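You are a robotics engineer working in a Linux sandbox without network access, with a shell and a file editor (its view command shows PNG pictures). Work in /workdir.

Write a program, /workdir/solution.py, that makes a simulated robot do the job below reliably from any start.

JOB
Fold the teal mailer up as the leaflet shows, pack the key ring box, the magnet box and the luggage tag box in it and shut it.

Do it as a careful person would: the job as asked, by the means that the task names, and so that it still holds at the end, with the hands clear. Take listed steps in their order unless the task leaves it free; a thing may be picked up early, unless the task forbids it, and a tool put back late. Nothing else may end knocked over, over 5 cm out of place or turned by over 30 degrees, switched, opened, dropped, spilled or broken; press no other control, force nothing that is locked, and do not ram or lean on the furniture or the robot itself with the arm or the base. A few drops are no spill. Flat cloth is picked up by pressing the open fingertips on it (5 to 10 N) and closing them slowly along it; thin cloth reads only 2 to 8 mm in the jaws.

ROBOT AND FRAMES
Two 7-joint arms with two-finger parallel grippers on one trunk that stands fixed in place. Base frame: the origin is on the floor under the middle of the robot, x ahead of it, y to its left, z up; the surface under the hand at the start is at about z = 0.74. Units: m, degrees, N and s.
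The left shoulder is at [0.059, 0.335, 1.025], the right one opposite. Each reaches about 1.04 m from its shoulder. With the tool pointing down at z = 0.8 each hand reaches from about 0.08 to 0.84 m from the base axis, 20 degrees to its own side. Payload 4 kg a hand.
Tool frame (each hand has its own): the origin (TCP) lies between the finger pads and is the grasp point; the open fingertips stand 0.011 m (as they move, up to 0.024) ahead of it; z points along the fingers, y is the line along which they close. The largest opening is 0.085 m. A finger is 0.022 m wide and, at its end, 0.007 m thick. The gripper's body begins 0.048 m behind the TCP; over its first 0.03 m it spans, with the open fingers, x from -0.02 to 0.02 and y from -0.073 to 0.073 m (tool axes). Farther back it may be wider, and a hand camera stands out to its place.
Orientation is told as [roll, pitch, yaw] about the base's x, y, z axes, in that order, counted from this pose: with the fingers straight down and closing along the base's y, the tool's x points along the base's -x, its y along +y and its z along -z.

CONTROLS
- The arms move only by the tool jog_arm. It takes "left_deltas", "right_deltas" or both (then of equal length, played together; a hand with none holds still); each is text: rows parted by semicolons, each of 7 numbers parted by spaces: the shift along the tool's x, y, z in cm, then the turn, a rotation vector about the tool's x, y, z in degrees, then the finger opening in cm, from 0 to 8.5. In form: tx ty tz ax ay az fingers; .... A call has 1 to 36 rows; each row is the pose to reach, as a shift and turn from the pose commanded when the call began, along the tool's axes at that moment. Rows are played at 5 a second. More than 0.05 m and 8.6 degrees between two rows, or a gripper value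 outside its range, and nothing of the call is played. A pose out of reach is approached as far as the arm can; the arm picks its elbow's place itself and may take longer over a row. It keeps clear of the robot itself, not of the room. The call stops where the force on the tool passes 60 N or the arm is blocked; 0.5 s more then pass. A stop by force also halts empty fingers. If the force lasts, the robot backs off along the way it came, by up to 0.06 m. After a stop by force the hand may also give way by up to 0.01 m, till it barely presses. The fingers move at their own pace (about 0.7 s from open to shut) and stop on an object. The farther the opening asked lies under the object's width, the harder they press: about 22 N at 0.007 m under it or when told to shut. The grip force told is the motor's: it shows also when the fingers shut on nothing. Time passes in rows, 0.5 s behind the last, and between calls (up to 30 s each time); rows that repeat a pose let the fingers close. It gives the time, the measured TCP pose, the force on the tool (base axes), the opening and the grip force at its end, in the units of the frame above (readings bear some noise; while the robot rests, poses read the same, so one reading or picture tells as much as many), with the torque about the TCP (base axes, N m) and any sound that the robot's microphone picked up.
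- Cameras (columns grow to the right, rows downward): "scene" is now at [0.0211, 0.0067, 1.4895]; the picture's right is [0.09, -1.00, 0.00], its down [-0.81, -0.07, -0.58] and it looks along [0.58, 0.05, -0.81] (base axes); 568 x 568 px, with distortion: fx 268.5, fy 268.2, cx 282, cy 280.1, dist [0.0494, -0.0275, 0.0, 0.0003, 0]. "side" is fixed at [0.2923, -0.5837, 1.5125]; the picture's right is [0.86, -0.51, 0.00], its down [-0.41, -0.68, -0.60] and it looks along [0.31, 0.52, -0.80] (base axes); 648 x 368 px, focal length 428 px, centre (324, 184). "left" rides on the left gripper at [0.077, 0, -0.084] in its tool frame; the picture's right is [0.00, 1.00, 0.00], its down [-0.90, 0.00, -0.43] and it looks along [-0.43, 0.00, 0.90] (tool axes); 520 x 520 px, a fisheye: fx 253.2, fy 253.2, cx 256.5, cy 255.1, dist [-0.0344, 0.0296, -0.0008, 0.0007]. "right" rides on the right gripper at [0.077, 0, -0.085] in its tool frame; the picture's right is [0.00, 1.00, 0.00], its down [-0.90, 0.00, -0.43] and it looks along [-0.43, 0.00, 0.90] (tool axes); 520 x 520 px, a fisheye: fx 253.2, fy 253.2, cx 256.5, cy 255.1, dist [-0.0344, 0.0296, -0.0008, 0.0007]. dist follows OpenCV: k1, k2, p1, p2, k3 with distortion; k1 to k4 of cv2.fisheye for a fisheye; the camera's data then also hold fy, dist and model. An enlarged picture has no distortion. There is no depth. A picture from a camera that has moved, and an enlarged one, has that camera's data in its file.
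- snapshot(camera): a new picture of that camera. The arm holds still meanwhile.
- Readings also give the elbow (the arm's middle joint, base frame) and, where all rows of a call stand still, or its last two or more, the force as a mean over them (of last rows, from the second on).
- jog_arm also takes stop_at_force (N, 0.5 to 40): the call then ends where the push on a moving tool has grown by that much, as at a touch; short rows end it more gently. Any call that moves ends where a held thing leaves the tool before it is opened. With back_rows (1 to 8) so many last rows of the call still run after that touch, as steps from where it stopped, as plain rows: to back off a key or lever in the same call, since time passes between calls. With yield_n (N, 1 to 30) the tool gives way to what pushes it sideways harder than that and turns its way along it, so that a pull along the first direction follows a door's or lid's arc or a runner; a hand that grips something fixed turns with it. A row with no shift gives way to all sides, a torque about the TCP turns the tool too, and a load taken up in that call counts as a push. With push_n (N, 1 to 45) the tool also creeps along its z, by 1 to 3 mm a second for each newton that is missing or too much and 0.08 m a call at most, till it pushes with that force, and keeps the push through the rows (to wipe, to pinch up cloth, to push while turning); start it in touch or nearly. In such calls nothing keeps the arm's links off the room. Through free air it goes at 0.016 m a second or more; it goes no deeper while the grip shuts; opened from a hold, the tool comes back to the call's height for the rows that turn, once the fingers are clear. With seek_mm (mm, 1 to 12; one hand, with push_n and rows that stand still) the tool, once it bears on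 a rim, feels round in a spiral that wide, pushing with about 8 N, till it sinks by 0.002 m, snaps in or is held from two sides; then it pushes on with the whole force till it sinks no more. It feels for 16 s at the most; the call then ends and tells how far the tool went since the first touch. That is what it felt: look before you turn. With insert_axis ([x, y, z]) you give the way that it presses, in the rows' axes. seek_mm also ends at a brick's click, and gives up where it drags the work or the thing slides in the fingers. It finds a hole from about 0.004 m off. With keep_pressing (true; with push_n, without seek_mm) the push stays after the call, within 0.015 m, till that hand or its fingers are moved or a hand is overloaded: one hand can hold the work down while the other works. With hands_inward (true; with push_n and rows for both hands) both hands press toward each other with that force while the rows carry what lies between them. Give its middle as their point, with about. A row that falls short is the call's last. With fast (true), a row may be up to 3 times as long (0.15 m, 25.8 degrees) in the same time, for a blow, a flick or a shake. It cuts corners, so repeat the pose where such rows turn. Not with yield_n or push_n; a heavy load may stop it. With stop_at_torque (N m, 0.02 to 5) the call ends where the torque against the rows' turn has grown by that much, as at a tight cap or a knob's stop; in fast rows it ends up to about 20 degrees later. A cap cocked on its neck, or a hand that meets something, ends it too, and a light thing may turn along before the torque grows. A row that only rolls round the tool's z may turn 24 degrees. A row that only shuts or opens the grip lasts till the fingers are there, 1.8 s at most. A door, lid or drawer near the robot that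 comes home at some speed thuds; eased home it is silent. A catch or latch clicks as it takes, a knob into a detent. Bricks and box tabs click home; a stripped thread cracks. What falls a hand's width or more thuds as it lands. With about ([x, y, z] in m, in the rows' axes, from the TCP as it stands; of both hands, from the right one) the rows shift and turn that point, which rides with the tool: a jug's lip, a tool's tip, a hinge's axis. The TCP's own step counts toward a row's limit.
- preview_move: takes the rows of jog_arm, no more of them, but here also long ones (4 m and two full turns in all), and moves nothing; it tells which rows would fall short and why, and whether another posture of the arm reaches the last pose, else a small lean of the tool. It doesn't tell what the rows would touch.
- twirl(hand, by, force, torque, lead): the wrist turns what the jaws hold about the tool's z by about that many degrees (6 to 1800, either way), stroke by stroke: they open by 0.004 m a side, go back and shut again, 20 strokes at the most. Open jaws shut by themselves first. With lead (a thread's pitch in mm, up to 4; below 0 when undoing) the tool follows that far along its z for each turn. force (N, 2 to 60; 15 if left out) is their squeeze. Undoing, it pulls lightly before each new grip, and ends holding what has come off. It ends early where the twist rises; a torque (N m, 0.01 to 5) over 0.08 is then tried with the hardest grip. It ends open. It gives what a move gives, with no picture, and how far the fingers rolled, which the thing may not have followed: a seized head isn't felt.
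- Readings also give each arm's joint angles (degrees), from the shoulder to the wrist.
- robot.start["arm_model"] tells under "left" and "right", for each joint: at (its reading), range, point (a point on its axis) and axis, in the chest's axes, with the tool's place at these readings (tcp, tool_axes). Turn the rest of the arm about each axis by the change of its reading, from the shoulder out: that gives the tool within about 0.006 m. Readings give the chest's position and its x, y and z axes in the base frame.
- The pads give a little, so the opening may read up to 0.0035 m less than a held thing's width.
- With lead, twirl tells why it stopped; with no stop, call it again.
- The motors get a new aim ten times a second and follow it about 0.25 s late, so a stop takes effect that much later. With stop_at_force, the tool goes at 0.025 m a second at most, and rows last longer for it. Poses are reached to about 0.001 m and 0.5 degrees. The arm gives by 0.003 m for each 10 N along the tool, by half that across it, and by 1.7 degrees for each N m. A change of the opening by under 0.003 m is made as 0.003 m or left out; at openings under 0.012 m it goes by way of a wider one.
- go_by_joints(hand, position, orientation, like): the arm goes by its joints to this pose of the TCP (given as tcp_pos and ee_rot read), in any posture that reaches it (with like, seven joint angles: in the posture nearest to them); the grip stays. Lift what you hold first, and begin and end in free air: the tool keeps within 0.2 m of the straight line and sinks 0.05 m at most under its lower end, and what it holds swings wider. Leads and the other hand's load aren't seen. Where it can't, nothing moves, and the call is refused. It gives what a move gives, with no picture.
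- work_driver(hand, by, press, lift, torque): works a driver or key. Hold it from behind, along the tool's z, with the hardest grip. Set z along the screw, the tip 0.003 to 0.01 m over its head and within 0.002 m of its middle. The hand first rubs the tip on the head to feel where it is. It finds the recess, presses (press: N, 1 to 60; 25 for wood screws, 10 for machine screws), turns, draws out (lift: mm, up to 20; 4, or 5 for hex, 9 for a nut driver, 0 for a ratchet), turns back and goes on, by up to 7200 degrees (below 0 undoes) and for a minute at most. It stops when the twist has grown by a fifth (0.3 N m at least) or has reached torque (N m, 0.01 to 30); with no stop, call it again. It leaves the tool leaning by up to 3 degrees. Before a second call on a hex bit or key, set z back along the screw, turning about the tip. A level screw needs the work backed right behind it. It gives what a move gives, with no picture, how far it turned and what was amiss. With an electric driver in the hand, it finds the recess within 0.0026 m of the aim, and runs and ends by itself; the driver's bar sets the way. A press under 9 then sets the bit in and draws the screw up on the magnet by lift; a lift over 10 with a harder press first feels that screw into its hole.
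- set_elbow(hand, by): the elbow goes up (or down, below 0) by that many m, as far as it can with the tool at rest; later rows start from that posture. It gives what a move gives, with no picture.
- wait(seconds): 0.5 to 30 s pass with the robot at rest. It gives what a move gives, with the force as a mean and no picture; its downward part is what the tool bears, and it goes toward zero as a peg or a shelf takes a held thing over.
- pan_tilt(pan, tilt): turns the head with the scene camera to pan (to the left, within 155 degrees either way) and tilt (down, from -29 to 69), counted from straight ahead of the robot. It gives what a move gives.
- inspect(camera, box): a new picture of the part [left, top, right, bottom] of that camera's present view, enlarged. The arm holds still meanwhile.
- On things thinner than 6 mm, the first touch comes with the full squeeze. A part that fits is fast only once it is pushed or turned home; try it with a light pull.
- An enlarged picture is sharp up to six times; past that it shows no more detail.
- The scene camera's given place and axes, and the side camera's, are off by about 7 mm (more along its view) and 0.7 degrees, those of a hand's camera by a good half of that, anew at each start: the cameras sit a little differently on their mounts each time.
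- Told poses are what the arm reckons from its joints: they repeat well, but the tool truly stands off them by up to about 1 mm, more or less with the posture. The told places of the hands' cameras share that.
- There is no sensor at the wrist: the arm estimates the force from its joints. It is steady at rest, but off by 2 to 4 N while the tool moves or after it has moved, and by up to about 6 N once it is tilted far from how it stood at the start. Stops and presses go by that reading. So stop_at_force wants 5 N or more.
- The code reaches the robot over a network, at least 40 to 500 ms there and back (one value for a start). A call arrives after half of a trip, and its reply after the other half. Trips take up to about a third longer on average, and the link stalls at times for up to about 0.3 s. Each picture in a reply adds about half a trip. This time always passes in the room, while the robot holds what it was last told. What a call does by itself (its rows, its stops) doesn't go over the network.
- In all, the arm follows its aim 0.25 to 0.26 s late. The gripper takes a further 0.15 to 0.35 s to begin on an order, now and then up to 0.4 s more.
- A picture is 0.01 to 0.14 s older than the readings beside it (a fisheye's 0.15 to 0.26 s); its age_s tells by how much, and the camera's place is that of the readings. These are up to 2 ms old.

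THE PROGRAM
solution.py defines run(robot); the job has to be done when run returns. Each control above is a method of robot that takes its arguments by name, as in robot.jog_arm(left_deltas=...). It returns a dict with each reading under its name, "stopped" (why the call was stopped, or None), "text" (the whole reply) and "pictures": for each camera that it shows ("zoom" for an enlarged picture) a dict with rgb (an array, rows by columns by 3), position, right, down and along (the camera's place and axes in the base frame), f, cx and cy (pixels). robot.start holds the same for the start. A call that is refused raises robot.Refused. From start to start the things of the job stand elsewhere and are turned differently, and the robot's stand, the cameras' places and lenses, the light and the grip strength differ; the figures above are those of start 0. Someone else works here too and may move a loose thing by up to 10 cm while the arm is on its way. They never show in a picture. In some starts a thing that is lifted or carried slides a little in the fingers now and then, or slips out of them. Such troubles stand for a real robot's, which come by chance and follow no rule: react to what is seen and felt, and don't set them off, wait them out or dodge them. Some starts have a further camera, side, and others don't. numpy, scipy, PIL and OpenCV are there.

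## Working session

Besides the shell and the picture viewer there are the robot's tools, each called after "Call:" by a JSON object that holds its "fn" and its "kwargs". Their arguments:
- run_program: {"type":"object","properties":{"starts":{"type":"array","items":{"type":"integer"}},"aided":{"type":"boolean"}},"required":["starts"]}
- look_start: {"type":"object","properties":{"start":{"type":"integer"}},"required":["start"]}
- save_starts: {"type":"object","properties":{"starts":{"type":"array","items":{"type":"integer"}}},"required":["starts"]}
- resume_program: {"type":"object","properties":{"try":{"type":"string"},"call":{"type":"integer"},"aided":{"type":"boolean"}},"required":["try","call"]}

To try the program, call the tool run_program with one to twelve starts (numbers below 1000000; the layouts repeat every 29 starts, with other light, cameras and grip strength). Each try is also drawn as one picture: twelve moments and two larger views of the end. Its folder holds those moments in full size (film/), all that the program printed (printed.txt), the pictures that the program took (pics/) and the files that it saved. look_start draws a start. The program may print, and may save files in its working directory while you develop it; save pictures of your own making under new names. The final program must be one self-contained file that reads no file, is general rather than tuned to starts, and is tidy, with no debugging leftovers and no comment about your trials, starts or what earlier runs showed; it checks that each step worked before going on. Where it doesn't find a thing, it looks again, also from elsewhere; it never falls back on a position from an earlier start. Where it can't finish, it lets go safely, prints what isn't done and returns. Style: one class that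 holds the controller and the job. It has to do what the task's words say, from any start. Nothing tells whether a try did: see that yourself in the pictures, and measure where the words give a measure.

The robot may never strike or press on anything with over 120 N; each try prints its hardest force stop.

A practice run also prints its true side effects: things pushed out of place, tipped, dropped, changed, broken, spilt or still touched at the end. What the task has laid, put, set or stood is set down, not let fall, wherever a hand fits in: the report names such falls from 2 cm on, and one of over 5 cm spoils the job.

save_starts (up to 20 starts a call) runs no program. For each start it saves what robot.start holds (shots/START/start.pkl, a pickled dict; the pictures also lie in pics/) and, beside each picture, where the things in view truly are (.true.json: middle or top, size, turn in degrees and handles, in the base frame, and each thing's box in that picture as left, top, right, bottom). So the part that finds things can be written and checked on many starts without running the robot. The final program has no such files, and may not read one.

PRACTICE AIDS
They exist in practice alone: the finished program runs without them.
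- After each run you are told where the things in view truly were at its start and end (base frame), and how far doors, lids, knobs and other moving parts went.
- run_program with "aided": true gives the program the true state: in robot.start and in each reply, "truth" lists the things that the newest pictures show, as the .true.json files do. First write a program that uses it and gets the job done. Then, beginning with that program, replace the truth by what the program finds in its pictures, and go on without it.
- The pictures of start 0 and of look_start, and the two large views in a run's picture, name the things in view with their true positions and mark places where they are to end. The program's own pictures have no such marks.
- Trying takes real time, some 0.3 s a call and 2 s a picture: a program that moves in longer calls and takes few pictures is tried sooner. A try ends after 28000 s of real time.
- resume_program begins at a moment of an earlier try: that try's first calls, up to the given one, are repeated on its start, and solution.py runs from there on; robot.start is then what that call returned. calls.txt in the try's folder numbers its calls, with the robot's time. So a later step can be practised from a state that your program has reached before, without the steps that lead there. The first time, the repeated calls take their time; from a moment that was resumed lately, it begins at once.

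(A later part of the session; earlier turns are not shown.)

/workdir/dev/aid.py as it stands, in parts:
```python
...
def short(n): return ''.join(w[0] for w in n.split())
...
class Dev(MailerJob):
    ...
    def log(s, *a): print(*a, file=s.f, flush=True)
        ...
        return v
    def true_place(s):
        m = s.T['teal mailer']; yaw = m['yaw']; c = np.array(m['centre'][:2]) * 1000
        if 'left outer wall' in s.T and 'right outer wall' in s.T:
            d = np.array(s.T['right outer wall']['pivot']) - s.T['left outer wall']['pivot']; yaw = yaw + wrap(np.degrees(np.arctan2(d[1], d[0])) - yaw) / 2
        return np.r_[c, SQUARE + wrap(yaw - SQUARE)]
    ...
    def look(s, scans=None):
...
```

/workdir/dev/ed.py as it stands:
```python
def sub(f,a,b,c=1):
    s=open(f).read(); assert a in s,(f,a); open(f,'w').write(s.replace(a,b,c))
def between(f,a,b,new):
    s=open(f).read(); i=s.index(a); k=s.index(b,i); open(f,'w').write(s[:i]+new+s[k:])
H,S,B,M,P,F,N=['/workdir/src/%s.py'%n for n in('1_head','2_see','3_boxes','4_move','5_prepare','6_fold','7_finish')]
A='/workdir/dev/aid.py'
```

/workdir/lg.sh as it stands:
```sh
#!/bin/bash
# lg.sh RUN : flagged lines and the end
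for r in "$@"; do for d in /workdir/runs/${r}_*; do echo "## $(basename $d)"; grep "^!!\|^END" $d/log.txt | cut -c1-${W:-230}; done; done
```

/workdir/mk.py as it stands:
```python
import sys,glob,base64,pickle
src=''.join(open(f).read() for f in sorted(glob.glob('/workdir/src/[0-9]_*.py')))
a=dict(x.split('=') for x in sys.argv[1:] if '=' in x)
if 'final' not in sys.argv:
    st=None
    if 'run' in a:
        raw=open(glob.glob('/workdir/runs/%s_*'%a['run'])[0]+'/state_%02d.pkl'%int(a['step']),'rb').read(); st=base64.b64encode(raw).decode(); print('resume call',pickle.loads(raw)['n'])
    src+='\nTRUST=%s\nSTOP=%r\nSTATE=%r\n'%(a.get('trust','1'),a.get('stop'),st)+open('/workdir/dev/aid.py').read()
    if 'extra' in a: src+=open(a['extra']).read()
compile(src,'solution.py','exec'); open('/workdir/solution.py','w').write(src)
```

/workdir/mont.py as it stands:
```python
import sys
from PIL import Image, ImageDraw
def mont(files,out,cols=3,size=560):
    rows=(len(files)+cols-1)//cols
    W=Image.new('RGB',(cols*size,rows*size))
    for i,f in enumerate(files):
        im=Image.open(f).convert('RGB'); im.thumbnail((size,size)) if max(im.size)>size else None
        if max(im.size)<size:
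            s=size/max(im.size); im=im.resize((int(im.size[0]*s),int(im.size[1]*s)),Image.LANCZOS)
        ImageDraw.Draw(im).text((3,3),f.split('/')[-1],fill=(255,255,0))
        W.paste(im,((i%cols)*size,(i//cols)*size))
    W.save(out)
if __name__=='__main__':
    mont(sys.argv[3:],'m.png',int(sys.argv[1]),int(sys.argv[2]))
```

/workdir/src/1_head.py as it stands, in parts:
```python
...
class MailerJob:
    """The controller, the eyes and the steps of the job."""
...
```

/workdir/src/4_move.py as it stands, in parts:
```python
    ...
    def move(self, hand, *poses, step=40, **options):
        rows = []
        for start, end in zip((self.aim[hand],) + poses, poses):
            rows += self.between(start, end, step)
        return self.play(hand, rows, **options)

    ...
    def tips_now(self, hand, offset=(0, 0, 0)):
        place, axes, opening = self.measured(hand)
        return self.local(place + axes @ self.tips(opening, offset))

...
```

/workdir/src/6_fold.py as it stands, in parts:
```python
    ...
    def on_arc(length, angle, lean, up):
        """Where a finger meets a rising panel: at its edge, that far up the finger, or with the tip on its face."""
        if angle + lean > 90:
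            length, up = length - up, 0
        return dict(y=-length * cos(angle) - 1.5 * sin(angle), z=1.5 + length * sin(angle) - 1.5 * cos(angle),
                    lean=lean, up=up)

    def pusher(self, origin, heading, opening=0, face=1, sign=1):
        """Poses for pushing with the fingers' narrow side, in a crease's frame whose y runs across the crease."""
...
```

```bash
cd /workdir; W=190 ./lg.sh 046; for s in 0 1 6; do echo; awk '/== 19/,/TROUBLE|== 20/' runs/046_start$s/log.txt | cut -c1-170 ; done
```

```text
## 046_start0
!! TROUBLE 43 set the magnet box aside | the magnet box is not in the jaws
!! VISION 190 x1 [480.  -51.  -90.2] err [-0.1  0.9  6.6] q 0.96 {'fw': (66, 82), 'lfe': (-12, -1), 'rfe': (0, -1)} tilt 0 | bw=88 fw=82 lbe=-19 rbe=-39
!! ELBOW 0.503 wall 584.0
!! TROUBLE 314 roll the right side wall in | the right tab did not click
!! VISION 319 x5 [ 404.2 -341.9 -145.1] err [ 87.7 292.3  54.9] q 0.06 {'bw': (90, -79), 'fw': (90, 79)} tilt 11 | bw=79 fw=79 lbe=88 lfe=88 low=38 rbe=90 rfe=90 riw=120 row=90 rwt=60
!! VISION 325 x5 [ 215.4 -265.7 -108.5] err [188.7 -76.2 -36.5] q 0.06 {} tilt 67 | bw=76 fw=79 lbe=88 lfe=87 low=37 rbe=90 rfe=87 riw=120 row=90 rwt=60
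!! VISION 332 x5 [ 199.7 -286.5 -107.5] err [15.8 20.8 -1. ] q 0.08 {} tilt 66 | bw=76 fw=79 lbe=88 lfe=87 low=37 rbe=90 rfe=87 riw=120 row=90 rwt=60
!! REACH right hand out of reach, approached as far as the arm can: row 7 (row 7: the arm would meet the robot's body; short by 0.028 m and 2.0 degrees)
!! TROUBLE 333 roll the right side wall in | the right hand fell short
!! VISION 340 x5 [ 199.4 -287.1 -143.1] err [ 0.3  0.6 35.6] q 0.07 {} tilt 65 | bw=76 fw=79 lbe=88 lfe=87 low=37 rbe=86 rfe=87 riw=71 row=55 rwt=37
!! REACH right hand out of reach, approached as far as the arm can: row 6 (row 6: the arm would meet the robot's body; short by 0.037 m and 6.0 degrees)
!! TROUBLE 341 roll the right side wall in | the right hand fell short
!! VISION 347 x5 [ 213.2 -267.3 -142.3] err [-13.8 -19.8  -0.8] q 0.06 {} tilt 64 | bw=77 fw=79 lbe=88 lfe=87 low=37 rbe=86 rfe=87 riw=71 row=54 rwt=37
!! REACH right hand out of reach, approached as far as the arm can: row 7 (row 7: the arm would meet the robot's body; short by 0.036 m and 6.0 degrees)
!! TROUBLE 348 roll the right side wall in | the right hand fell short
!! GAVE UP roll the right side wall in
END bw=77 fw=79 lbe=88 lfe=87 low=37 rbe=86 rfe=87 riw=71 row=53 rwt=37 {'krb': [-605, -412, 8, -75, 0], 'mb': [-88, 219, 8, -38, 0], 'ltb': [-489, -397, 8, -39, 0]} sim 807 s real 1152 call
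## 046_start1
!! VISION 181 x3 [513.  -45.  -87.6] err [-1.4  0.5 15.5] q 0.96 {'fw': (48, 48), 'lfe': (0, 0), 'rfe': (0, 0)} tilt 0 | bw=88 fw=48 lbe=-21 rbe=-45
!! VISION 190 x3 [557.  -31.  -84.6] err [-0.8  2.  24.9] q 0.96 {'fw': (82, 83), 'lfe': (-2, -1), 'rfe': (-1, -1)} tilt 0 | bw=88 fw=83 lbe=-21 rbe=-45
!! VISION 196 x3 [556.  -31.  -84.6] err [-1.7  1.4 24.8] q 0.97 {} tilt 0 | bw=87 fw=83 lbe=-21 rbe=-45
!! ELBOW 0.5049 wall 632.0
!! TROUBLE 323 roll the right side wall in | the right tab did not click
!! VISION 328 x5 [ 402.2 -343.  -145.3] err [ 89.8 292.5  55.3] q 0.24 {'bw': (90, -80), 'fw': (90, 80)} tilt 9 | bw=80 fw=80 lbe=86 lfe=90 low=38 rbe=90 rfe=90 riw=119 row=90 rwt=61
!! VISION 334 x5 [ 213.5 -274.1 -105.2] err [188.7 -68.9 -40.1] q 0.01 {} tilt 65 | bw=78 fw=80 lbe=85 lfe=89 low=38 rbe=90 rfe=87 riw=71 row=90 rwt=61
!! VISION 341 x5 [ 197.  -297.2 -104.4] err [16.5 23.1 -0.8] q 0.09 {} tilt 65 | bw=79 fw=80 lbe=85 lfe=89 low=38 rbe=90 rfe=87 riw=71 row=90 rwt=61
!! REACH right hand out of reach, approached as far as the arm can: row 8 (row 8: the arm would meet the robot's body; short by 0.037 m and 2.0 degrees)
!! TROUBLE 342 roll the right side wall in | the right hand fell short
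!! VISION 349 x5 [ 196.4 -297.6 -139.9] err [ 0.7  0.4 35.5] q 0.08 {} tilt 64 | bw=79 fw=80 lbe=85 lfe=89 low=38 rbe=86 rfe=87 riw=71 row=53 rwt=38
!! REACH right hand out of reach, approached as far as the arm can: row 6 (row 6: the arm would meet the robot's body; short by 0.037 m and 6.0 degrees)
!! TROUBLE 350 roll the right side wall in | the right hand fell short
!! VISION 356 x5 [ 209.8 -275.7 -139.1] err [-13.5 -21.9  -0.8] q 0.03 {} tilt 64 | bw=80 fw=80 lbe=85 lfe=89 low=38 rbe=86 rfe=87 riw=71 row=52 rwt=38
!! REACH right hand out of reach, approached as far as the arm can: row 6 (row 6: the arm would meet the robot's body; short by 0.012 m and 2.0 degrees)
!! TROUBLE 357 roll the right side wall in | the right hand fell short
!! GAVE UP roll the right side wall in
END bw=80 fw=80 lbe=85 lfe=89 low=38 rbe=86 rfe=87 riw=71 row=52 rwt=38 {'krb': [-666, -249, 8, -41, 0], 'mb': [-217, 334, 8, -41, 0], 'ltb': [-557, -401, 8, -61, 0]} sim 846 s real 1166 cal
## 046_start10
!! VISION 217 x1 [459.  -49.  -88.9] err [ 0.8 -0.3  0.1] q 0.96 {'rfe': (96, 89)} tilt 0 | bw=81 fw=84 lbe=-24 lfe=-20 rbe=86 rfe=89
!! TROUBLE 229 fold the left back ear in | stopped in row 20 (left hand): the arm was blocked (upper arm on something outside); the commanded pose is now the measured one
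!! TROUBLE 230 fold the left back ear in | stopped in row 2 (left hand): the arm was blocked (upper arm on something outside); the commanded pose is now the measured one
!! TROUBLE 231 fold the left back ear in | stopped in row 2 (left hand): the arm was blocked (upper arm on something outside); the commanded pose is now the measured one
!! TROUBLE 232 fold the left back ear in | stopped in row 2 (left hand): the arm was blocked (upper arm on something outside); the commanded pose is now the measured one
!! GAVE UP fold the left back ear in
!! TROUBLE 233 fold the left back ear in | stopped in row 2 (left hand): the arm was blocked; the commanded pose is now the measured one
!! TROUBLE 234 fold the left back ear in | stopped in row 2 (left hand): the arm was blocked (upper arm on something outside); the commanded pose is now the measured one
!! TROUBLE 235 fold the left back ear in | stopped in row 2 (left hand): the arm was blocked (upper arm on something outside); the commanded pose is now the measured one
!! TROUBLE 236 fold the left back ear in | stopped in row 2 (left hand): the arm was blocked; the commanded pose is now the measured one
END bw=92 fw=84 lbe=26 lfe=-20 rbe=86 rfe=89 {'krb': [-357, 165, 8, 83, 0], 'mb': [362, 45, 8, 83, 0], 'ltb': [-447, 44, 8, -19, 0]} sim 543 s real 760 calls 236
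## 046_start6
!! ELBOW 0.4928 wall 684.0
!! ELBOW 0.5181 wall 684.0
!! ELBOW 0.4758 wall 684.0
!! ELBOW 0.5291 wall 684.0
END bw=91 f=88 fw=89 lbe=90 lfe=90 liw=90 low=90 lwt=89 lw=89 l=91 rbe=90 rfe=90 riw=98 row=90 rwt=82 rw=91 {'krb': [1, 0, 11, 0, 0], 'mb': [-1, 5, 27, 1, 0], 'ltb': [-1, 1, 43, 1, 0]} sim 1

== 19 roll the right side wall in (call 291)
 look 292 x1 [490. -50. -90.] err [ 1.8  0.4 -0.2] q 0.98 {} tilt 0 | bw=78 fw=74 lbe=89 lfe=88 low=38 rbe=88 rfe=91 row=84
   293 jog right tip [136.8  -5.1 107.4] F [ 0.6  0.3 -1.4] w 60.1 q [-33  43 -59 110  30  38 143]  
   294 jog right tip [78.7 -5.9 57.1] F [-0.1  0.9  1.7] w 60.1 q [-14  45 -47 109  36  32 130]  
   295 jog left tip [-27.9  -8.4  97.6] F [ 1.6 -0.2  0.9] w 0.0 q [ 15  42 -37  93  30  44 118]  
   296 jog left tip [-190.2  -40.4  169.7] F [ 2.5 -0.8  0.5] w 0.0 q [-14  27 -41 103   7  50 112]  
   297 jog left tip [-191.4  -39.6  235.6] F [ 1.5 -1.5  1.3] w 0.0 q [-16  22 -44  96   4  62 114]  
   298 go_ left tip [-389.3 -143.3  316. ] F [1.9 0.  0.5] w 0.0 q [-29  -2 -25 102  -1  80  94]  
   299 jog right tip [95.2 -4.8 23.5] F [-0.4  3.   5.8] w 15.5 q [  3  44 -34 105  41  40 119]  
   300 jog right tip [95.5 -5.1 22.9] F [-0.3  1.   2. ] w 11.2 q [  3  44 -34 105  41  40 119]  
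   301 jog right tip [96.6 -2.8  3. ] F [-4.1 -4.3 33.7] w 11.2 q [  4  46 -32 106  44  37 117]  
   302 jog right tip [93.  -2.7  1.8] F [1.7 3.3 8.8] w 21.6 q [  4  46 -32 106  44  37 117]  
   303 jog right tip [98.2 -8.7 19.4] F [-0.2  1.5  0.1] w 9.7 q [  2  44 -34 106  42  39 119]  
   304 jog right tip [98.6 -7.6  3.1] F [-6.9 -4.  35.6] w 9.7 q [  3  46 -32 107  44  36 117]  
   305 jog right tip [96.1 -7.6  2. ] F [-1.4  2.3  8.2] w 21.2 q [  3  46 -32 106  43  37 117]  
   306 jog right tip [96.  -7.  20.8] F [-0.3  0.6  0.1] w 10.1 q [  3  45 -34 105  42  40 119]  
   307 jog right tip [95.9 -7.1  3. ] F [-7.7 -3.9 34.1] w 9.7 q [  3  46 -32 106  44  37 117]  
   308 jog right tip [94.9 -7.   1.7] F [0.5 1.1 6.6] w 21.6 q [  4  46 -32 106  44  37 117]  
   309 jog right tip [96.2 -6.4 21.2] F [ 0.   0.8 -0.5] w 9.4 q [  2  45 -34 105  42  40 118]  
   310 jog right tip [96.3 -5.7  2.8] F [-6.1 -4.  34.2] w 9.4 q [  4  46 -32 106  44  37 117]  
   311 jog right tip [95.2 -5.3  2. ] F [0.9 0.2 5.9] w 20.9 q [  4  46 -32 106  44  37 116]  
   312 jog right tip [190.6 -40.7 167. ] F [-0.5  1.2 -1.1] w 9.4 q [-14  25 -38 103  18  58 109]  
   313 jog right tip [190.9 -40.7 234. ] F [ 0.   0.8 -0.2] w 9.4 q [-17  20 -40  96  14  69 113]  
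   314 go_ right tip [ 291.6 -141.1  315.3] F [0.2 1.2 0.2] w 9.4 q [-28  -2 -24 102  -1  80  94]  
!! TROUBLE 314 roll the right side wall in | the right tab did not click

== 19 roll the right side wall in (call 300)
 look 301 x1 [493. -52. -90.] err [-1.   1.4  0.1] q 0.98 {} tilt 0 | bw=81 fw=75 lbe=86 lfe=90 low=38 rbe=86 rfe=91 row=83 rwt=7
   302 jog right tip [138.5  -4.9 107.5] F [-1.1 -1.   0.4] w 60.0 q [-34  44 -59 109  30  39 143]  
   303 jog right tip [81.4 -4.8 56.3] F [ 0.1 -1.9  2.9] w 60.0 q [-15  45 -47 109  37  32 130]  
   304 jog left tip [-27.4 -10.8  96.5] F [-1.   1.1  0.8] w 0.0 q [ 15  42 -37  93  30  44 118]  
   305 jog left tip [-190.2  -40.   170. ] F [-1.3  0.8  0. ] w 0.0 q [-13  27 -41 104   7  50 112]  
   306 jog left tip [-190.5  -40.8  236.4] F [-1.2  0.5 -0.6] w 0.0 q [-15  22 -43  96   4  62 113]  
   307 go_ left tip [-390.9 -141.9  315.1] F [-0.7  1.   0.1] w 0.0 q [-30  -2 -26 102  -1  80  94]  
   308 jog right tip [97.1 -3.9 23.4] F [0.1 0.5 4.1] w 12.8 q [  2  44 -34 105  42  40 119]  
   309 jog right tip [98.  -4.3 23.4] F [-1.6 -1.2  4.3] w 9.9 q [  2  44 -34 105  42  40 118]  
   310 jog right tip [98.8 -2.2  2.8] F [-4.7 -6.9 31.7] w 9.9 q [  4  46 -32 106  45  37 116]  
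   311 jog right tip [96.  -2.3  2.2] F [ 1.8 -0.1  7.1] w 20.3 q [  3  47 -32 106  44  37 117]  
   312 jog right tip [97.4 -8.1 20.4] F [-0.8 -0.4 -1.7] w 9.1 q [  2  45 -35 106  42  40 119]  
   313 jog right tip [97.2 -7.1  3.1] F [-7.8 -5.1 35.2] w 9.6 q [  3  46 -32 106  45  37 116]  
   314 jog right tip [96.1 -6.9  1.1] F [-0.6  0.   5.7] w 20.8 q [  3  47 -33 106  44  37 117]  
   315 jog right tip [95.  -7.7 20.9] F [-0.6  0.  -2. ] w 9.1 q [  2  45 -35 106  42  40 118]  
   316 jog right tip [94.3 -6.6  2.6] F [-8.8 -6.  32.9] w 9.1 q [  3  46 -33 106  45  37 116]  
   317 jog right tip [93.1 -6.4  1.1] F [-1.3 -0.5  6.1] w 20.8 q [  3  47 -33 106  45  37 116]  
   318 jog right tip [96.2 -6.9 20.7] F [-0.9 -0.5 -1.1] w 9.1 q [  2  45 -35 105  42  40 118]  
   319 jog right tip [96.2 -6.2  2.9] F [-8.1 -3.8 32.1] w 9.1 q [  3  46 -33 106  45  37 116]  
   320 jog right tip [96.1 -6.2  1.2] F [-1.4  0.6  5.4] w 20.3 q [  3  47 -33 106  44  38 117]  
   321 jog right tip [190.  -41.4 168. ] F [-0.8  0.9 -2.4] w 9.1 q [-16  25 -39 104  18  58 109]  
   322 jog right tip [190.  -41.1 233.9] F [ 0.8 -1.6 -1.9] w 9.1 q [-18  20 -41  96  14  69 113]  
   323 go_ right tip [ 289.7 -142.7  315.5] F [-0.1 -0.2 -0.8] w 9.1 q [-28  -2 -24 102  -1  80  94]  
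!! TROUBLE 323 roll the right side wall in | the right tab did not click

== 19 roll the right side wall in (call 283)
 look 284 x1 [461.  -51.  -89.2] err [-0.   2.3  0.3] q 0.98 {} tilt 0 | bw=80 fw=85 lbe=86 lfe=92 low=38 rbe=86 rfe=89 row=84
   285 jog right tip [136.6  -3.7 108.5] F [-0.8  0.   0.6] w 60.0 q [-36  43 -62 114  32  37 140]  
   286 jog right tip [79.7 -4.3 57.7] F [2.4 1.  3.5] w 60.0 q [-16  44 -49 114  39  30 126]  
   287 jog left tip [-26.3 -10.1  96.4] F [ 0.1 -0.4  0.7] w 0.0 q [ 16  39 -36  98  30  41 113]  
   288 jog left tip [-190.3  -39.6  170.8] F [ 1.4 -0.9  1.5] w 0.0 q [-14  23 -43 109   5  48 111]  
   289 jog left tip [-190.6  -40.   237.8] F [ 0.3  0.1 -0.3] w 0.0 q [-18  17 -45 102   1  60 113]  
   290 go_ left tip [-391.5 -103.8  315.4] F [ 0.  -0.5  0.3] w 0.0 q [-31  -2 -27 102  -1  80  94]  
   291 jog right tip [93.9 -3.6 24.6] F [0.5 3.2 7.7] w 12.4 q [  2  43 -36 110  44  38 115]  
   292 jog right tip [95.  -3.7 24.7] F [0.1 0.7 5.4] w 9.2 q [  2  43 -36 110  44  38 114]  
   293 jog right tip [94.9 -1.7  3.6] F [ 1.3  1.5 22.5] w 9.2 q [  4  45 -33 111  48  35 112]  click
   294 jog right tip [96.4 -3.8  3.5] F [2.4 0.1 4.7] w 20.0 q [  4  45 -34 111  47  35 112]  
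   295 jog right tip [189.5 -39.8 169.6] F [-0.9  0.   2.3] w 0.0 q [-18  22 -42 108  18  56 109]  
   296 jog right tip [189.4 -39.6 236.1] F [ 0.3  2.1 -0.6] w 0.0 q [-21  17 -44 100  13  68 114]  
   297 go_ right tip [ 288.9 -116.   315.9] F [0.5 0.3 0. ] w 0.0 q [-29  -2 -26 102  -1  80  94]  
== 20 roll the left side wall in (call 297)
```

```bash
cd /workdir && awk '/== 10 /,/== 13 /' runs/046_start1/log.txt | cut -c1-175; echo; grep "table" runs/046_start*/log.txt | cut -c1-70; awk '/== 15 /,/TROUBLE/' runs/046_start10/log.txt | cut -c1-150;  awk '/== 5 /,/TROUBLE/' runs/046_start0/log.txt | cut -c1-150
```

```text
== 10 stand the back wall up (call 156)
   157 jog left tip [-200.    -0.5  200.3] F [-1.   1.2  0. ] w 70.4 q [ 21  21  -6  98   2  61 -17]  
   158 jog left tip [-173.2   -0.5  109.7] F [-2.   0.4  0.5] w 70.4 q [ 25  27  10 112 -29  42 -84]  
 look 159 x1 [439.3 -48.9 -90.9] err [-1.4  0.2  0.3] q 0.99 {} tilt 25 | bw=25 fw=39
   160 jog left tip [-173.3   -0.9   11.4] F [-0.8  0.   0.3] w 70.4 q [ 19  39   2 116 -38  26 -72]  
   161 jog left tip [-173.3   -0.4    5. ] F [-0.9  0.6  2.7] w 70.7 q [ 19  40   1 116 -39  24 -72] stopped in row 8 (left hand): the force on the tool changed by as much 
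   162 jog left tip [-172.5    1.5    2.7] F [-3.1  1.3 33.8] w 76.8 q [ 19  41   2 115 -39  25 -71]  
 look 163 x1 [446.  -49.  -92.7] err [-2.   0.9 -0.6] q 0.99 {'bw': (24, 24)} tilt 0 | bw=24 fw=39
   164 jog right tip [-29.8 102.6 198.3] F [ 0.5 -0.8 -1.3] w 0.0 q [-10  52 -53  70   7  68 143]  
   165 jog right tip [-30.4 -45.2 169.8] F [ 1.6 -1.6  0.8] w 0.0 q [-16  48 -58  95   1  56 138]  
   166 jog right tip [-30.9  33.7  44.3] F [ 1.3 -0.9  3.1] w 0.0 q [-11  65 -49  83   8  54 145]  
   167 jog right tip [-30.5  19.6  33.1] F [ 8.3 -4.4 20.3] w 0.0 q [-12  57 -48 102  13  30 144]  
   169 jog right tip [-38.1 153.  241.7] F [ 0.6 -0.9 -1.5] w 0.0 q [ -6  53 -53  56  10  76 143]  
   170 go_ right tip [296.9 -77.6 315.3] F [ 0.6 -1.2 -0.3] w 0.0 q [-28  -2 -24 102  -1  80  94]  
 look 171 x1 [443.  -49.  -92.4] err [-1.5  1.  -1. ] q 0.97 {'bw': (92, 91), 'lbe': (-24, -21)} tilt 0 | bw=91 fw=39 lbe=-21 l=2 rbe=-45
== 11 stand the front wall up (call 171)
 look 172 x1 [443.  -49.  -92.4] err [-1.6  1.  -1. ] q 0.97 {'fw': (39, 39)} tilt 0 | bw=91 fw=39 lbe=-21 l=2 rbe=-45
   173 jog right tip [ -36.5 -125.7   17.1] F [ 0.1 -2.3  0.4] w 0.0 q [ 37  39 -26 115  42  33  82]  
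   174 jog right tip [-35.4 -13.   24. ] F [-2.8 -3.1  4.5] w 0.0 q [ 24  45 -30 101  40  41  99]  
   176 jog right tip [ -36.  -129.2   90.6] F [-0.4 -1.  -0.2] w 0.0 q [ 25  35 -39 108  29  48  98]  
   177 jog right tip [ -35.5 -129.5  236.8] F [-0.6 -0.3 -1.2] w 0.0 q [ 18  24 -47  94  18  71 107]  
   178 go_ right tip [297.  -74.5 315.4] F [ 0.1  0.5 -0.6] w 0.0 q [-20  -2 -17 102  -1  80  93]  
!! VISION 181 x3 [513.  -45.  -87.6] err [-1.4  0.5 15.5] q 0.96 {'fw': (48, 48), 'lfe': (0, 0), 'rfe': (0, 0)} tilt 0 | bw=88 fw=48 lbe=-21 rbe=-45
   182 jog right tip [ -34.6 -119.5   26.8] F [ 0.  -1.7 -2. ] w 0.0 q [ 27  42 -29 108  40  37 101]  
   183 jog right tip [-37.8  -9.5  24.9] F [-5.8 -1.7  9.8] w 0.0 q [ 20  50 -31  90  39  46 114]  
   185 jog right tip [ -34.5 -128.7   90.5] F [ 0.  -1.2 -1.7] w 0.0 q [ 19  38 -39 101  30  51 112]  
   186 jog right tip [ -35.4 -128.6  235.5] F [-0.8  0.  -1.4] w 0.0 q [ 16  28 -44  87  20  73 120]  
   187 go_ right tip [ 288.3 -175.4  315.5] F [-1.3  1.2  1.2] w 0.0 q [-22  -2 -18 102  -1  80  94]  
!! VISION 190 x3 [557.  -31.  -84.6] err [-0.8  2.  24.9] q 0.96 {'fw': (82, 83), 'lfe': (-2, -1), 'rfe': (-1, -1)} tilt 0 | bw=88 fw=83 lbe=-21 rbe=-45
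== 12 move the mailer out (call 190)
   191 jog left tip [-166.4 -103.6   53.2] F [-0.4  1.4 -0.7] w 69.1 q [ 23  33   7 115 -35  32 -77] stopped in row 3 (left hand): the held thing left the tool; the comman 
   192 jog left tip [-163.7 -100.2  242.4] F [-0.3  1.   1.3] w 69.1 q [ 29  16  15  99 -21  63 -95]  
   193 go_ left tip [-388.9 -170.6  322.3] F [-0.3 -0.2 -1.1] w 69.1 q [-23  -2 -20 102  -1  79  94]  
!! VISION 196 x3 [556.  -31.  -84.6] err [-1.7  1.4 24.8] q 0.97 {} tilt 0 | bw=87 fw=83 lbe=-21 rbe=-45
   197 jog right tip [ 23.9 -52.3 110.1] F [-0.7 -0.9 -1.4] w 45.1 q [ 18  41 -23  85  17  58  51]  
 look 200 x3 [556. -31. -60.] err [-1.8  1.3  0.2] q 0.99 {} tilt 0 | bw=87 fw=83 lbe=-21 rbe=-21
   201 jog right tip [  2.3 -56.8 237.5] F [ 0.4 -0.2 -0.3] w 44.8 q [ 17  34 -25  72  14  78  54]  
   202 go_ right tip [ 164.9 -332.7  317.6] F [ 1.5  0.9 -0.7] w 45.1 q [-21  -2 -17 102  -1  80  94]  
 look 203 x1 [556. -31. -60.] err [-1.7  1.4  0.3] q 0.97 {} tilt 0 | bw=87 fw=83 lbe=-21 rbe=-21
   204 jog right tip [ 27.7 -51.9 109.3] F [ 0.  -1.4 -0.9] w 45.1 q [ 13  42 -27  84  21  60  75]  
 look 205 x1 [556. -31. -60.] err [-1.7  1.4  0.2] q 0.99 {} tilt 0 | bw=87 fw=83 lbe=-21 rbe=-21
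   206 jog right tip [ 27.2 -52.   39.2] F [ 0.2  0.2 -0.4] w 2.9 q [ 14  48 -25  87  24  51  73]  
   207 jog right tip [ 27.  -50.8  39.5] F [-0.6 -0.5 -0.3] w 2.9 q [ 22  39 -17 103  16  40  42]  
   208 jog right tip [150.9 -68.8 199.5] F [-0.3 -0.1  0. ] w 30.1 q [  2  17 -22 104   7  60  63]  
   209 jog right tip [150.1 -69.7 236.2] F [-1.3 -0.2 -1.6] w 30.1 q [  2  14 -22 100   6  67  64]  
   210 go_ right tip [ 289.9 -139.9  316.1] F [-0.4 -0.2 -2. ] w 30.1 q [-16  -2 -13 102  -1  80  93]  
 look 211 x1 [491.  -52.  -90.1] err [-0.7  1.   0. ] q 0.99 {} tilt 0 | bw=82 fw=83 lbe=-21 rbe=-21
== 13 fold the right back ear in (call 211)

runs/046_start0/log.txt:== 0 survey the table (call 0)
runs/046_start0/log.txt: table 298.0 748.0 584.0 {'scene': array([ 0.5
runs/046_start1/log.txt:== 0 survey the table (call 0)
runs/046_start1/log.txt: table 294.0 744.0 632.0 {'scene': array([-2.6
runs/046_start10/log.txt:== 0 survey the table (call 0)
runs/046_start10/log.txt: table 198.0 648.0 582.0 {'scene': array([8. 
runs/046_start6/log.txt:== 0 survey the table (call 0)
runs/046_start6/log.txt: table 198.0 648.0 684.0 {'scene': array([ 5.5
== 15 fold the left back ear in (call 217)
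   218 jog left tip [-26.8  -7.3 220.4] F [-1.6  0.9  1.7] w 0.0 q [ 13  30 -42  87  21  59 121]  
   219 go_ left tip [-391.  -101.7  315.6] F [-0.8 -1.1 -0.5] w 0.0 q [-22  -2 -19 102  -1  80  93]  
 look 220 x1 [458.  -49.  -88.9] err [0.6 0.4 0.1] q 0.96 {'rfe': (94, 89)} tilt 0 | bw=81 fw=84 lbe=-24 lfe=-20 rbe=86 rfe=89
   221 jog right tip [149.5 -40.4 169. ] F [0.4 0.5 0.1] w 0.0 q [-17  20 -33 110  -3  50 129]  
   222 jog right tip [ 24.9  -9.7 108. ] F [-1.1 -1.6  0.5] w 0.0 q [  5  31 -34 108  20  36 133]  
 look 223 x1 [458.  -49.  -88.9] err [0.6 0.2 0.1] q 0.99 {'rfe': (94, 89)} tilt 0 | bw=81 fw=84 lbe=-24 lfe=-20 rbe=86 rfe=89
   224 jog right tip [ 26.2 -10.1  10.4] F [-0.1 -0.7  0.5] w 0.0 q [ 12  41 -24 113  28  20 127]  
   225 jog right tip [ 25.9 -10.1   3.9] F [-1.6 -0.8  2.9] w 0.0 q [ 12  42 -23 113  28  19 126] stopped in row 7 (right hand): the force on the tool
   226 jog right tip [ 26.  -10.1   3.1] F [-7.6 -5.4 30.8] w 0.0 q [ 12  42 -24 113  29  19 126]  
 look 227 x1 [458.  -49.  -88.9] err [0.6 0.2 0.1] q 0.99 {'lbe': (-25, -24), 'rfe': (102, 89)} tilt 0 | bw=81 fw=84 lbe=-24 lfe=-20 rbe=86 rfe=89
   228 jog left tip [-106.6  106.7   14.9] F [-1.  -0.6  0.4] w 0.0 q [-19  64 -35  94 -37  33 134]  
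   229 jog left tip [-118.7   38.6   20.7] F [0.2 0.2 1.5] w 0.0 q [-31  67 -51 116 -37   5 155] stopped in row 20 (left hand): the arm was blocked (u
!! TROUBLE 229 fold the left back ear in | stopped in row 20 (left hand): the arm was blocked (upper arm on something outside); the commanded pose is 
== 5 set the magnet box aside (call 34)
 box 35 mb scene [ 364. -301.  -93.] z 0.748 tilt 0 err [-0.3  0.5 -0.8] m 0.94
 box 36 mb scene [ 364. -301.  -93.] z 0.748 tilt 0 err [-0.3  0.5 -0.8] m 0.94
   37 jog right tip [234.5 256.7  70.1] F [0.2 1.2 0.3] w 85.3 q [-22  28 -37 129  32  32 137]  
 box 39 mb right [ 364. -301.  -93.] z 0.748 tilt 0 err [ 0.1 -0.1 -1.4] m 0.97
   40 jog right tip [234.3 257.5  30.4] F [1.5 0.5 1.3] w 77.0 q [-16  33 -28 132  40  24 130]  
   41 jog right tip [234.7 257.3   3.5] F [0.1 1.  2.4] w 77.0 q [-11  36 -22 133  45  18 125]  
   42 jog right tip [234.5 257.8   3.8] F [-0.5 -0.2  0.7] w 61.2 q [-12  36 -23 132  44  20 126]  
   43 jog right tip [234.6 257.9   2.3] F [-0.1 -0.3  0.9] w 49.3 q [-12  36 -24 132  44  20 126]  
!! TROUBLE 43 set the magnet box aside | the magnet box is not in the jaws
```

```bash
cd /workdir && python3 mont.py 3 560 runs/046_start10/film/11*.png runs/046_start0/film/0[89]*.png
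```

```text
(no output)
```

View /workdir/m.png

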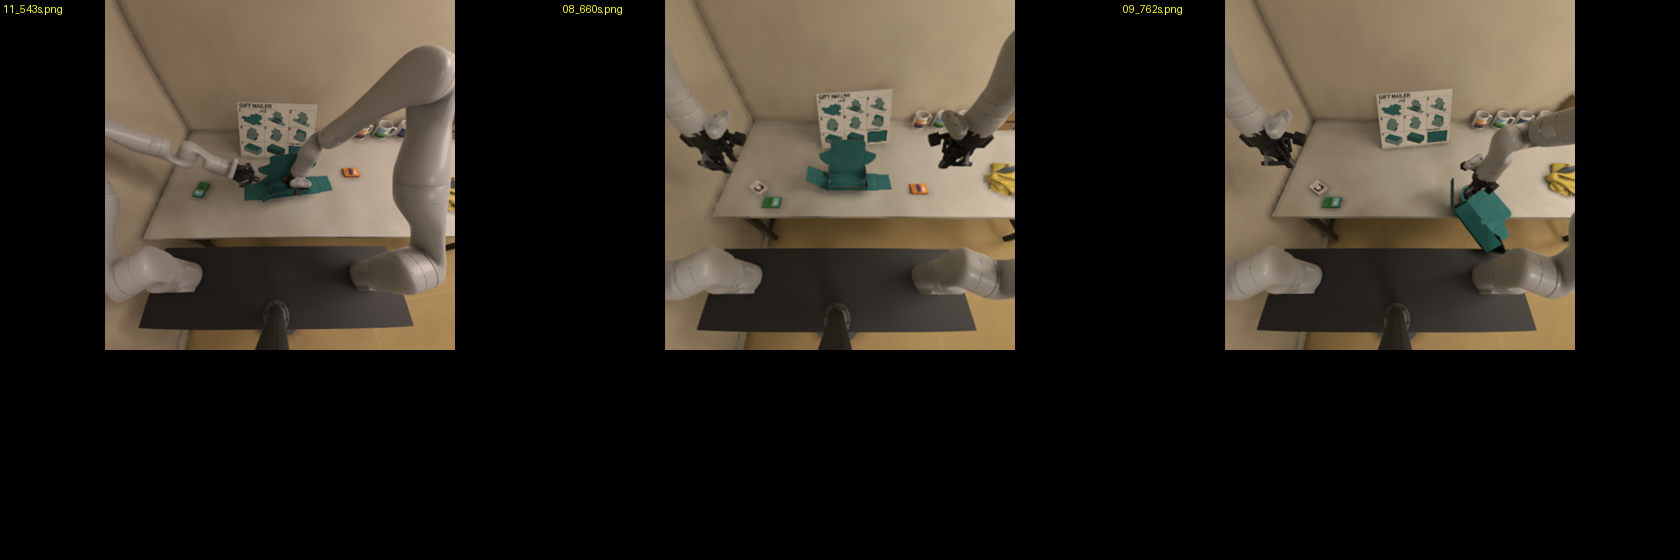

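```bash
cd /workdir && PYTHONPATH=dev python3 - <<'E'
from ed import *
sub(A,"""    def true_place(s):
        m = s.T['teal mailer']; yaw = m['yaw']; c = np.array(m['centre'][:2]) * 1000
        if 'left outer wall' in s.T and 'right outer wall' in s.T:
""","""    chunk = 0
    def play(s, hand, rows, **o):
        if not s.chunk or o: return super().play(hand, rows, **o)
        for k in range(0, len(rows), s.chunk):
            super().play(hand, rows[k:k + s.chunk]); s.tell(hand)
    def tell(s, hand):
        s.log(' @', s.n, hand[0], s.tips_now(hand).round(), 'F', np.array(s.reading['left_wrist_force']).round(), np.array(s.reading['right_wrist_force']).round(), s.true_place().round(), ' '.join('%s=%.0f' % (short(k), t['now']) for k, t in sorted(s.T.items()) if 'now' in t and abs(t['now']) > 1.4 and t['n'] == s.n))
    def true_place(s):
        m = s.T['teal mailer']; yaw = m['yaw']; c = np.array(m['centre'][:2]) * 1000
        if all(k in s.T and s.T[k]['n'] == m['n'] for k in ('left outer wall', 'right outer wall')):
""")
E
cat > dev/x1.py <<'E'
def steps(s):
    L=list(MailerJob.steps(s))
    def front():
        s.look({'front wall':(9,110)}); s.tell('left')
        pose, start = s.pusher((-35, -51.5), 0, face=-1), 23
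        entry = pose(**s.on_arc(70, start, 6, 10))
        rows = [pose(**s.on_arc(63.2, a, 6, 10)) for a in np.linspace(start, 158, 33)]
        outside = s.pose('right', (-35, -130, 90), 270)
        s.move('right', s.pose('right', (150, -100, 200), 240), outside, entry)
        s.chunk=3; s.move('right', *rows[:30], step=5)
    L[11]=('front',front); return L[:12]
Dev.steps=steps
E
python3 mk.py run=046_start1 step=11 extra=dev/x1.py 2>&1 | tail -1; sed -i "s#glob.glob('/workdir/runs/%s_\*'%a\['run'\])\[0\]#sorted(glob.glob('/workdir/runs/%s*'%a['run']))[0]#" mk.py; python3 mk.py run=046_start1 step=11 extra=dev/x1.py
```

```text
IndexError: list index out of range
resume call 171
```

Call:
{"fn": "resume_program", "kwargs": {"try": "046_start1", "call": 171, "aided": true}}

```text
start 1: the program ran to its end; ended at 396 s after 14 calls; force stops 0; side effects: packing bench is still touched; gift mailer front is still touched; gift mailer left inner is still touched; picture: runs/047_start1/film.png
truly, at the start (base frame, m): teal mailer middle [0.402, 0.045, 0.741], turned -101.0 degrees; key ring box middle [0.577, 0.301, 0.748], turned 62.0 degrees; teal mailer inside top [0.406, 0.044, 0.743], turned -101.0 degrees; magnet box middle [0.615, -0.296, 0.748], turned 54.0 degrees; luggage tag box middle [0.392, 0.361, 0.748], turned 160.0 degrees; teal mailer right lid wing middle [0.543, -0.095, 0.741], turned to 0.0 degrees (shut 90.0, open 0.0); teal mailer left inner wall middle [0.441, 0.24, 0.741], turned to -0.0 degrees (shut 90.0, open 0.0); teal mailer left wall top middle [0.434, 0.207, 0.741], turned to -0.0 degrees (shut 90.0, open 0.0); teal mailer right back ear middle [0.46, -0.086, 0.741], turned to 0.0 degrees (shut 90.0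, open 0.0); teal mailer left outer wall middle [0.427, 0.172, 0.741], turned to -0.0 degrees (shut 90.0, open 0.0); teal mailer lid middle [0.564, 0.013, 0.741], turned to -0.0 degrees (shut 90.0, open 0.0); teal mailer left back ear middle [0.505, 0.144, 0.741], turned to 0.0 degrees (shut 90.0, open 0.0); teal mailer back wall middle [0.484, 0.029, 0.741], turned to -0.0 degrees (shut 90.0, open 0.0); teal mailer tuck flap middle [0.64, -0.002, 0.741], turned to -0.0 degrees (shut 90.0, open 0.0); teal mailer left front ear middle [0.345, 0.176, 0.741], turned to -0.0 degrees (shut 90.0, open 0.0); teal mailer right outer wall middle [0.377, -0.083, 0.741], turned to -0.0 degrees (shut 90.0, open 0.0)
truly, at the end (base frame, m): teal mailer middle [0.504, -0.047, 0.742], turned -75.0 degrees; key ring box middle [0.574, 0.318, 0.748], turned 0.0 degrees; teal mailer inside top [0.508, -0.046, 0.743], turned -75.0 degrees; magnet box middle [0.62, -0.416, 0.748], turned 0.0 degrees; luggage tag box middle [0.392, 0.361, 0.748], turned 160.0 degrees; teal mailer left inner wall middle [0.452, 0.145, 0.741], turned to 0.1 degrees (shut 90.0, open 0.0); teal mailer left wall top middle [0.461, 0.112, 0.741], turned to -0.1 degrees (shut 90.0, open 0.0); teal mailer left outer wall middle [0.47, 0.078, 0.742], turned to -0.0 degrees (shut 90.0, open 0.0); teal mailer front wall middle [0.451, -0.062, 0.773], turned to 83.7 degrees (shut 90.0, open 0.0); teal mailer left front ear middle [0.421, 0.052, 0.771], turned to 0.0 degrees (shut 90.0, open 0.0); teal mailer left back ear middle [0.532, 0.081, 0.771], turned to -21.3 degrees (shut 90.0, open 0.0); teal mailer back wall middle [0.555, -0.033, 0.773], turned to 88.2 degrees (shut 90.0, open 0.0); teal mailer left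 lid wing middle [0.527, 0.073, 0.854], turned to 0.1 degrees (shut 90.0, open 0.0); teal mailer lid middle [0.556, -0.033, 0.854], turned to 1.3 degrees (shut 90.0, open 0.0); teal mailer right front ear middle [0.482, -0.175, 0.771], turned to 0.0 degrees (shut 90.0, open 0.0); teal mailer tuck flap middle [0.556, -0.033, 0.932], turned to 1.2 degrees (shut 90.0, open 0.0)
truly, parts that move: teal mailer right lid wing turns from 90 (shut) to 0 (open) degrees: 0 at the start, 0 to 0.3 on the way, 0.2 at the end; teal mailer left inner wall turns from 90 (shut) to 0 (open) degrees: -0 at the start, -0.1 to 0.4 on the way, 0.1 at the end; teal mailer left wall top turns from 90 (shut) to 0 (open) degrees: -0 at the start, -0.2 to 0.2 on the way, -0.1 at the end; teal mailer right back ear turns from 90 (shut) to 0 (open) degrees: 0 at the start, -44.6 to 0.3 on the way, -44.6 at the end; teal mailer left outer wall turns from 90 (shut) to 0 (open) degrees: -0 at the start, -0.8 to 4.2 on the way, -0 at the end; teal mailer lid turns from 90 (shut) to 0 (open) degrees: -0 at the start, -0.1 to 8.9 on the way, 1.3 at the end; teal mailer left back ear turns from 90 (shut) to 0 (open) degrees: 0 at the start, -44.6 to 1.5 on the way, -21.3 at the end; teal mailer back wall turns from 90 (shut) to 0 (open) degrees: -0 at the start, -0 to 152.5 on the way, 88.2 at the end
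```

```bash
cd /workdir && grep -v "^   " runs/047*/log.txt | cut -c1-170
```

```text
== 11 front (call 171)
 look 172 x1 [443. -49. -93.] err [-1.6  1.  -0.4] q 0.97 {'fw': (39, 39)} tilt 0 | bw=91 fw=39 lbe=-21 l=2
 @ 172 l [-171.  -11.    3.] F [-4.  1. 34.] [ 1. -1. -0.] [443. -49. -93.] bw=91 fw=39 lbe=-21 l=2
 @ 174 r [ -36. -117.   19.] F [-4.  1. 34.] [-2. -1. -2.] [443. -49. -93.] bw=91 fw=39 lbe=-21 l=2
 @ 175 r [ -36. -110.   31.] F [-4.  1. 34.] [-1. -1. -1.] [443. -49. -93.] bw=91 fw=39 lbe=-21 l=2
 @ 176 r [ -36. -100.   41.] F [-4.  1. 34.] [-3. -0. -1.] [443. -49. -93.] bw=91 fw=52 lbe=-21 l=2
 @ 177 r [-36. -89.  48.] F [-4.  1. 34.] [-4. -1.  1.] [443. -49. -93.] bw=91 fw=64 lbe=-21 l=2
 @ 178 r [-36. -76.  53.] F [-3.  1. 34.] [-4. -1. -1.] [444. -49. -93.] bw=91 fw=76 lbe=-21 l=2
 @ 180 r [-35. -64.  54.] F [-4.  0. 32.] [-3. -2. -1.] [464. -50. -87.] bw=90 fw=73 lbe=-21 low=2
 @ 181 r [-34. -53.  52.] F [-4.  1. 33.] [-5. -2. -2.] [471. -51. -85.] bw=89 fw=78 lbe=-21
 @ 182 r [-35. -42.  49.] F [-4.  1. 33.] [-4. -1. -0.] [481. -50. -82.] bw=89 fw=82 lbe=-21
 @ 183 r [-34. -31.  43.] F [-4.  1. 34.] [-4. -2.  0.] [492. -49. -78.] bw=89 fw=83 lbe=-21
 @ 184 r [-34. -23.  35.] F [-4.  1. 32.] [-3. -1. -1.] [502. -48. -75.] bw=88 fw=84 lbe=-21
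 @ 185 r [-35. -20.  32.] F [-4.  1. 33.] [-3. -2.  1.] [504. -47. -75.] bw=88 fw=84 lbe=-21
END bw=88 fw=84 lbe=-21 {'krb': [-334, 162, 8, 75, 0], 'mb': [386, 17, 8, 75, 0], 'ltb': [-423, -3, 8, 55, 0]} sim 396 s real 39 calls 185
```

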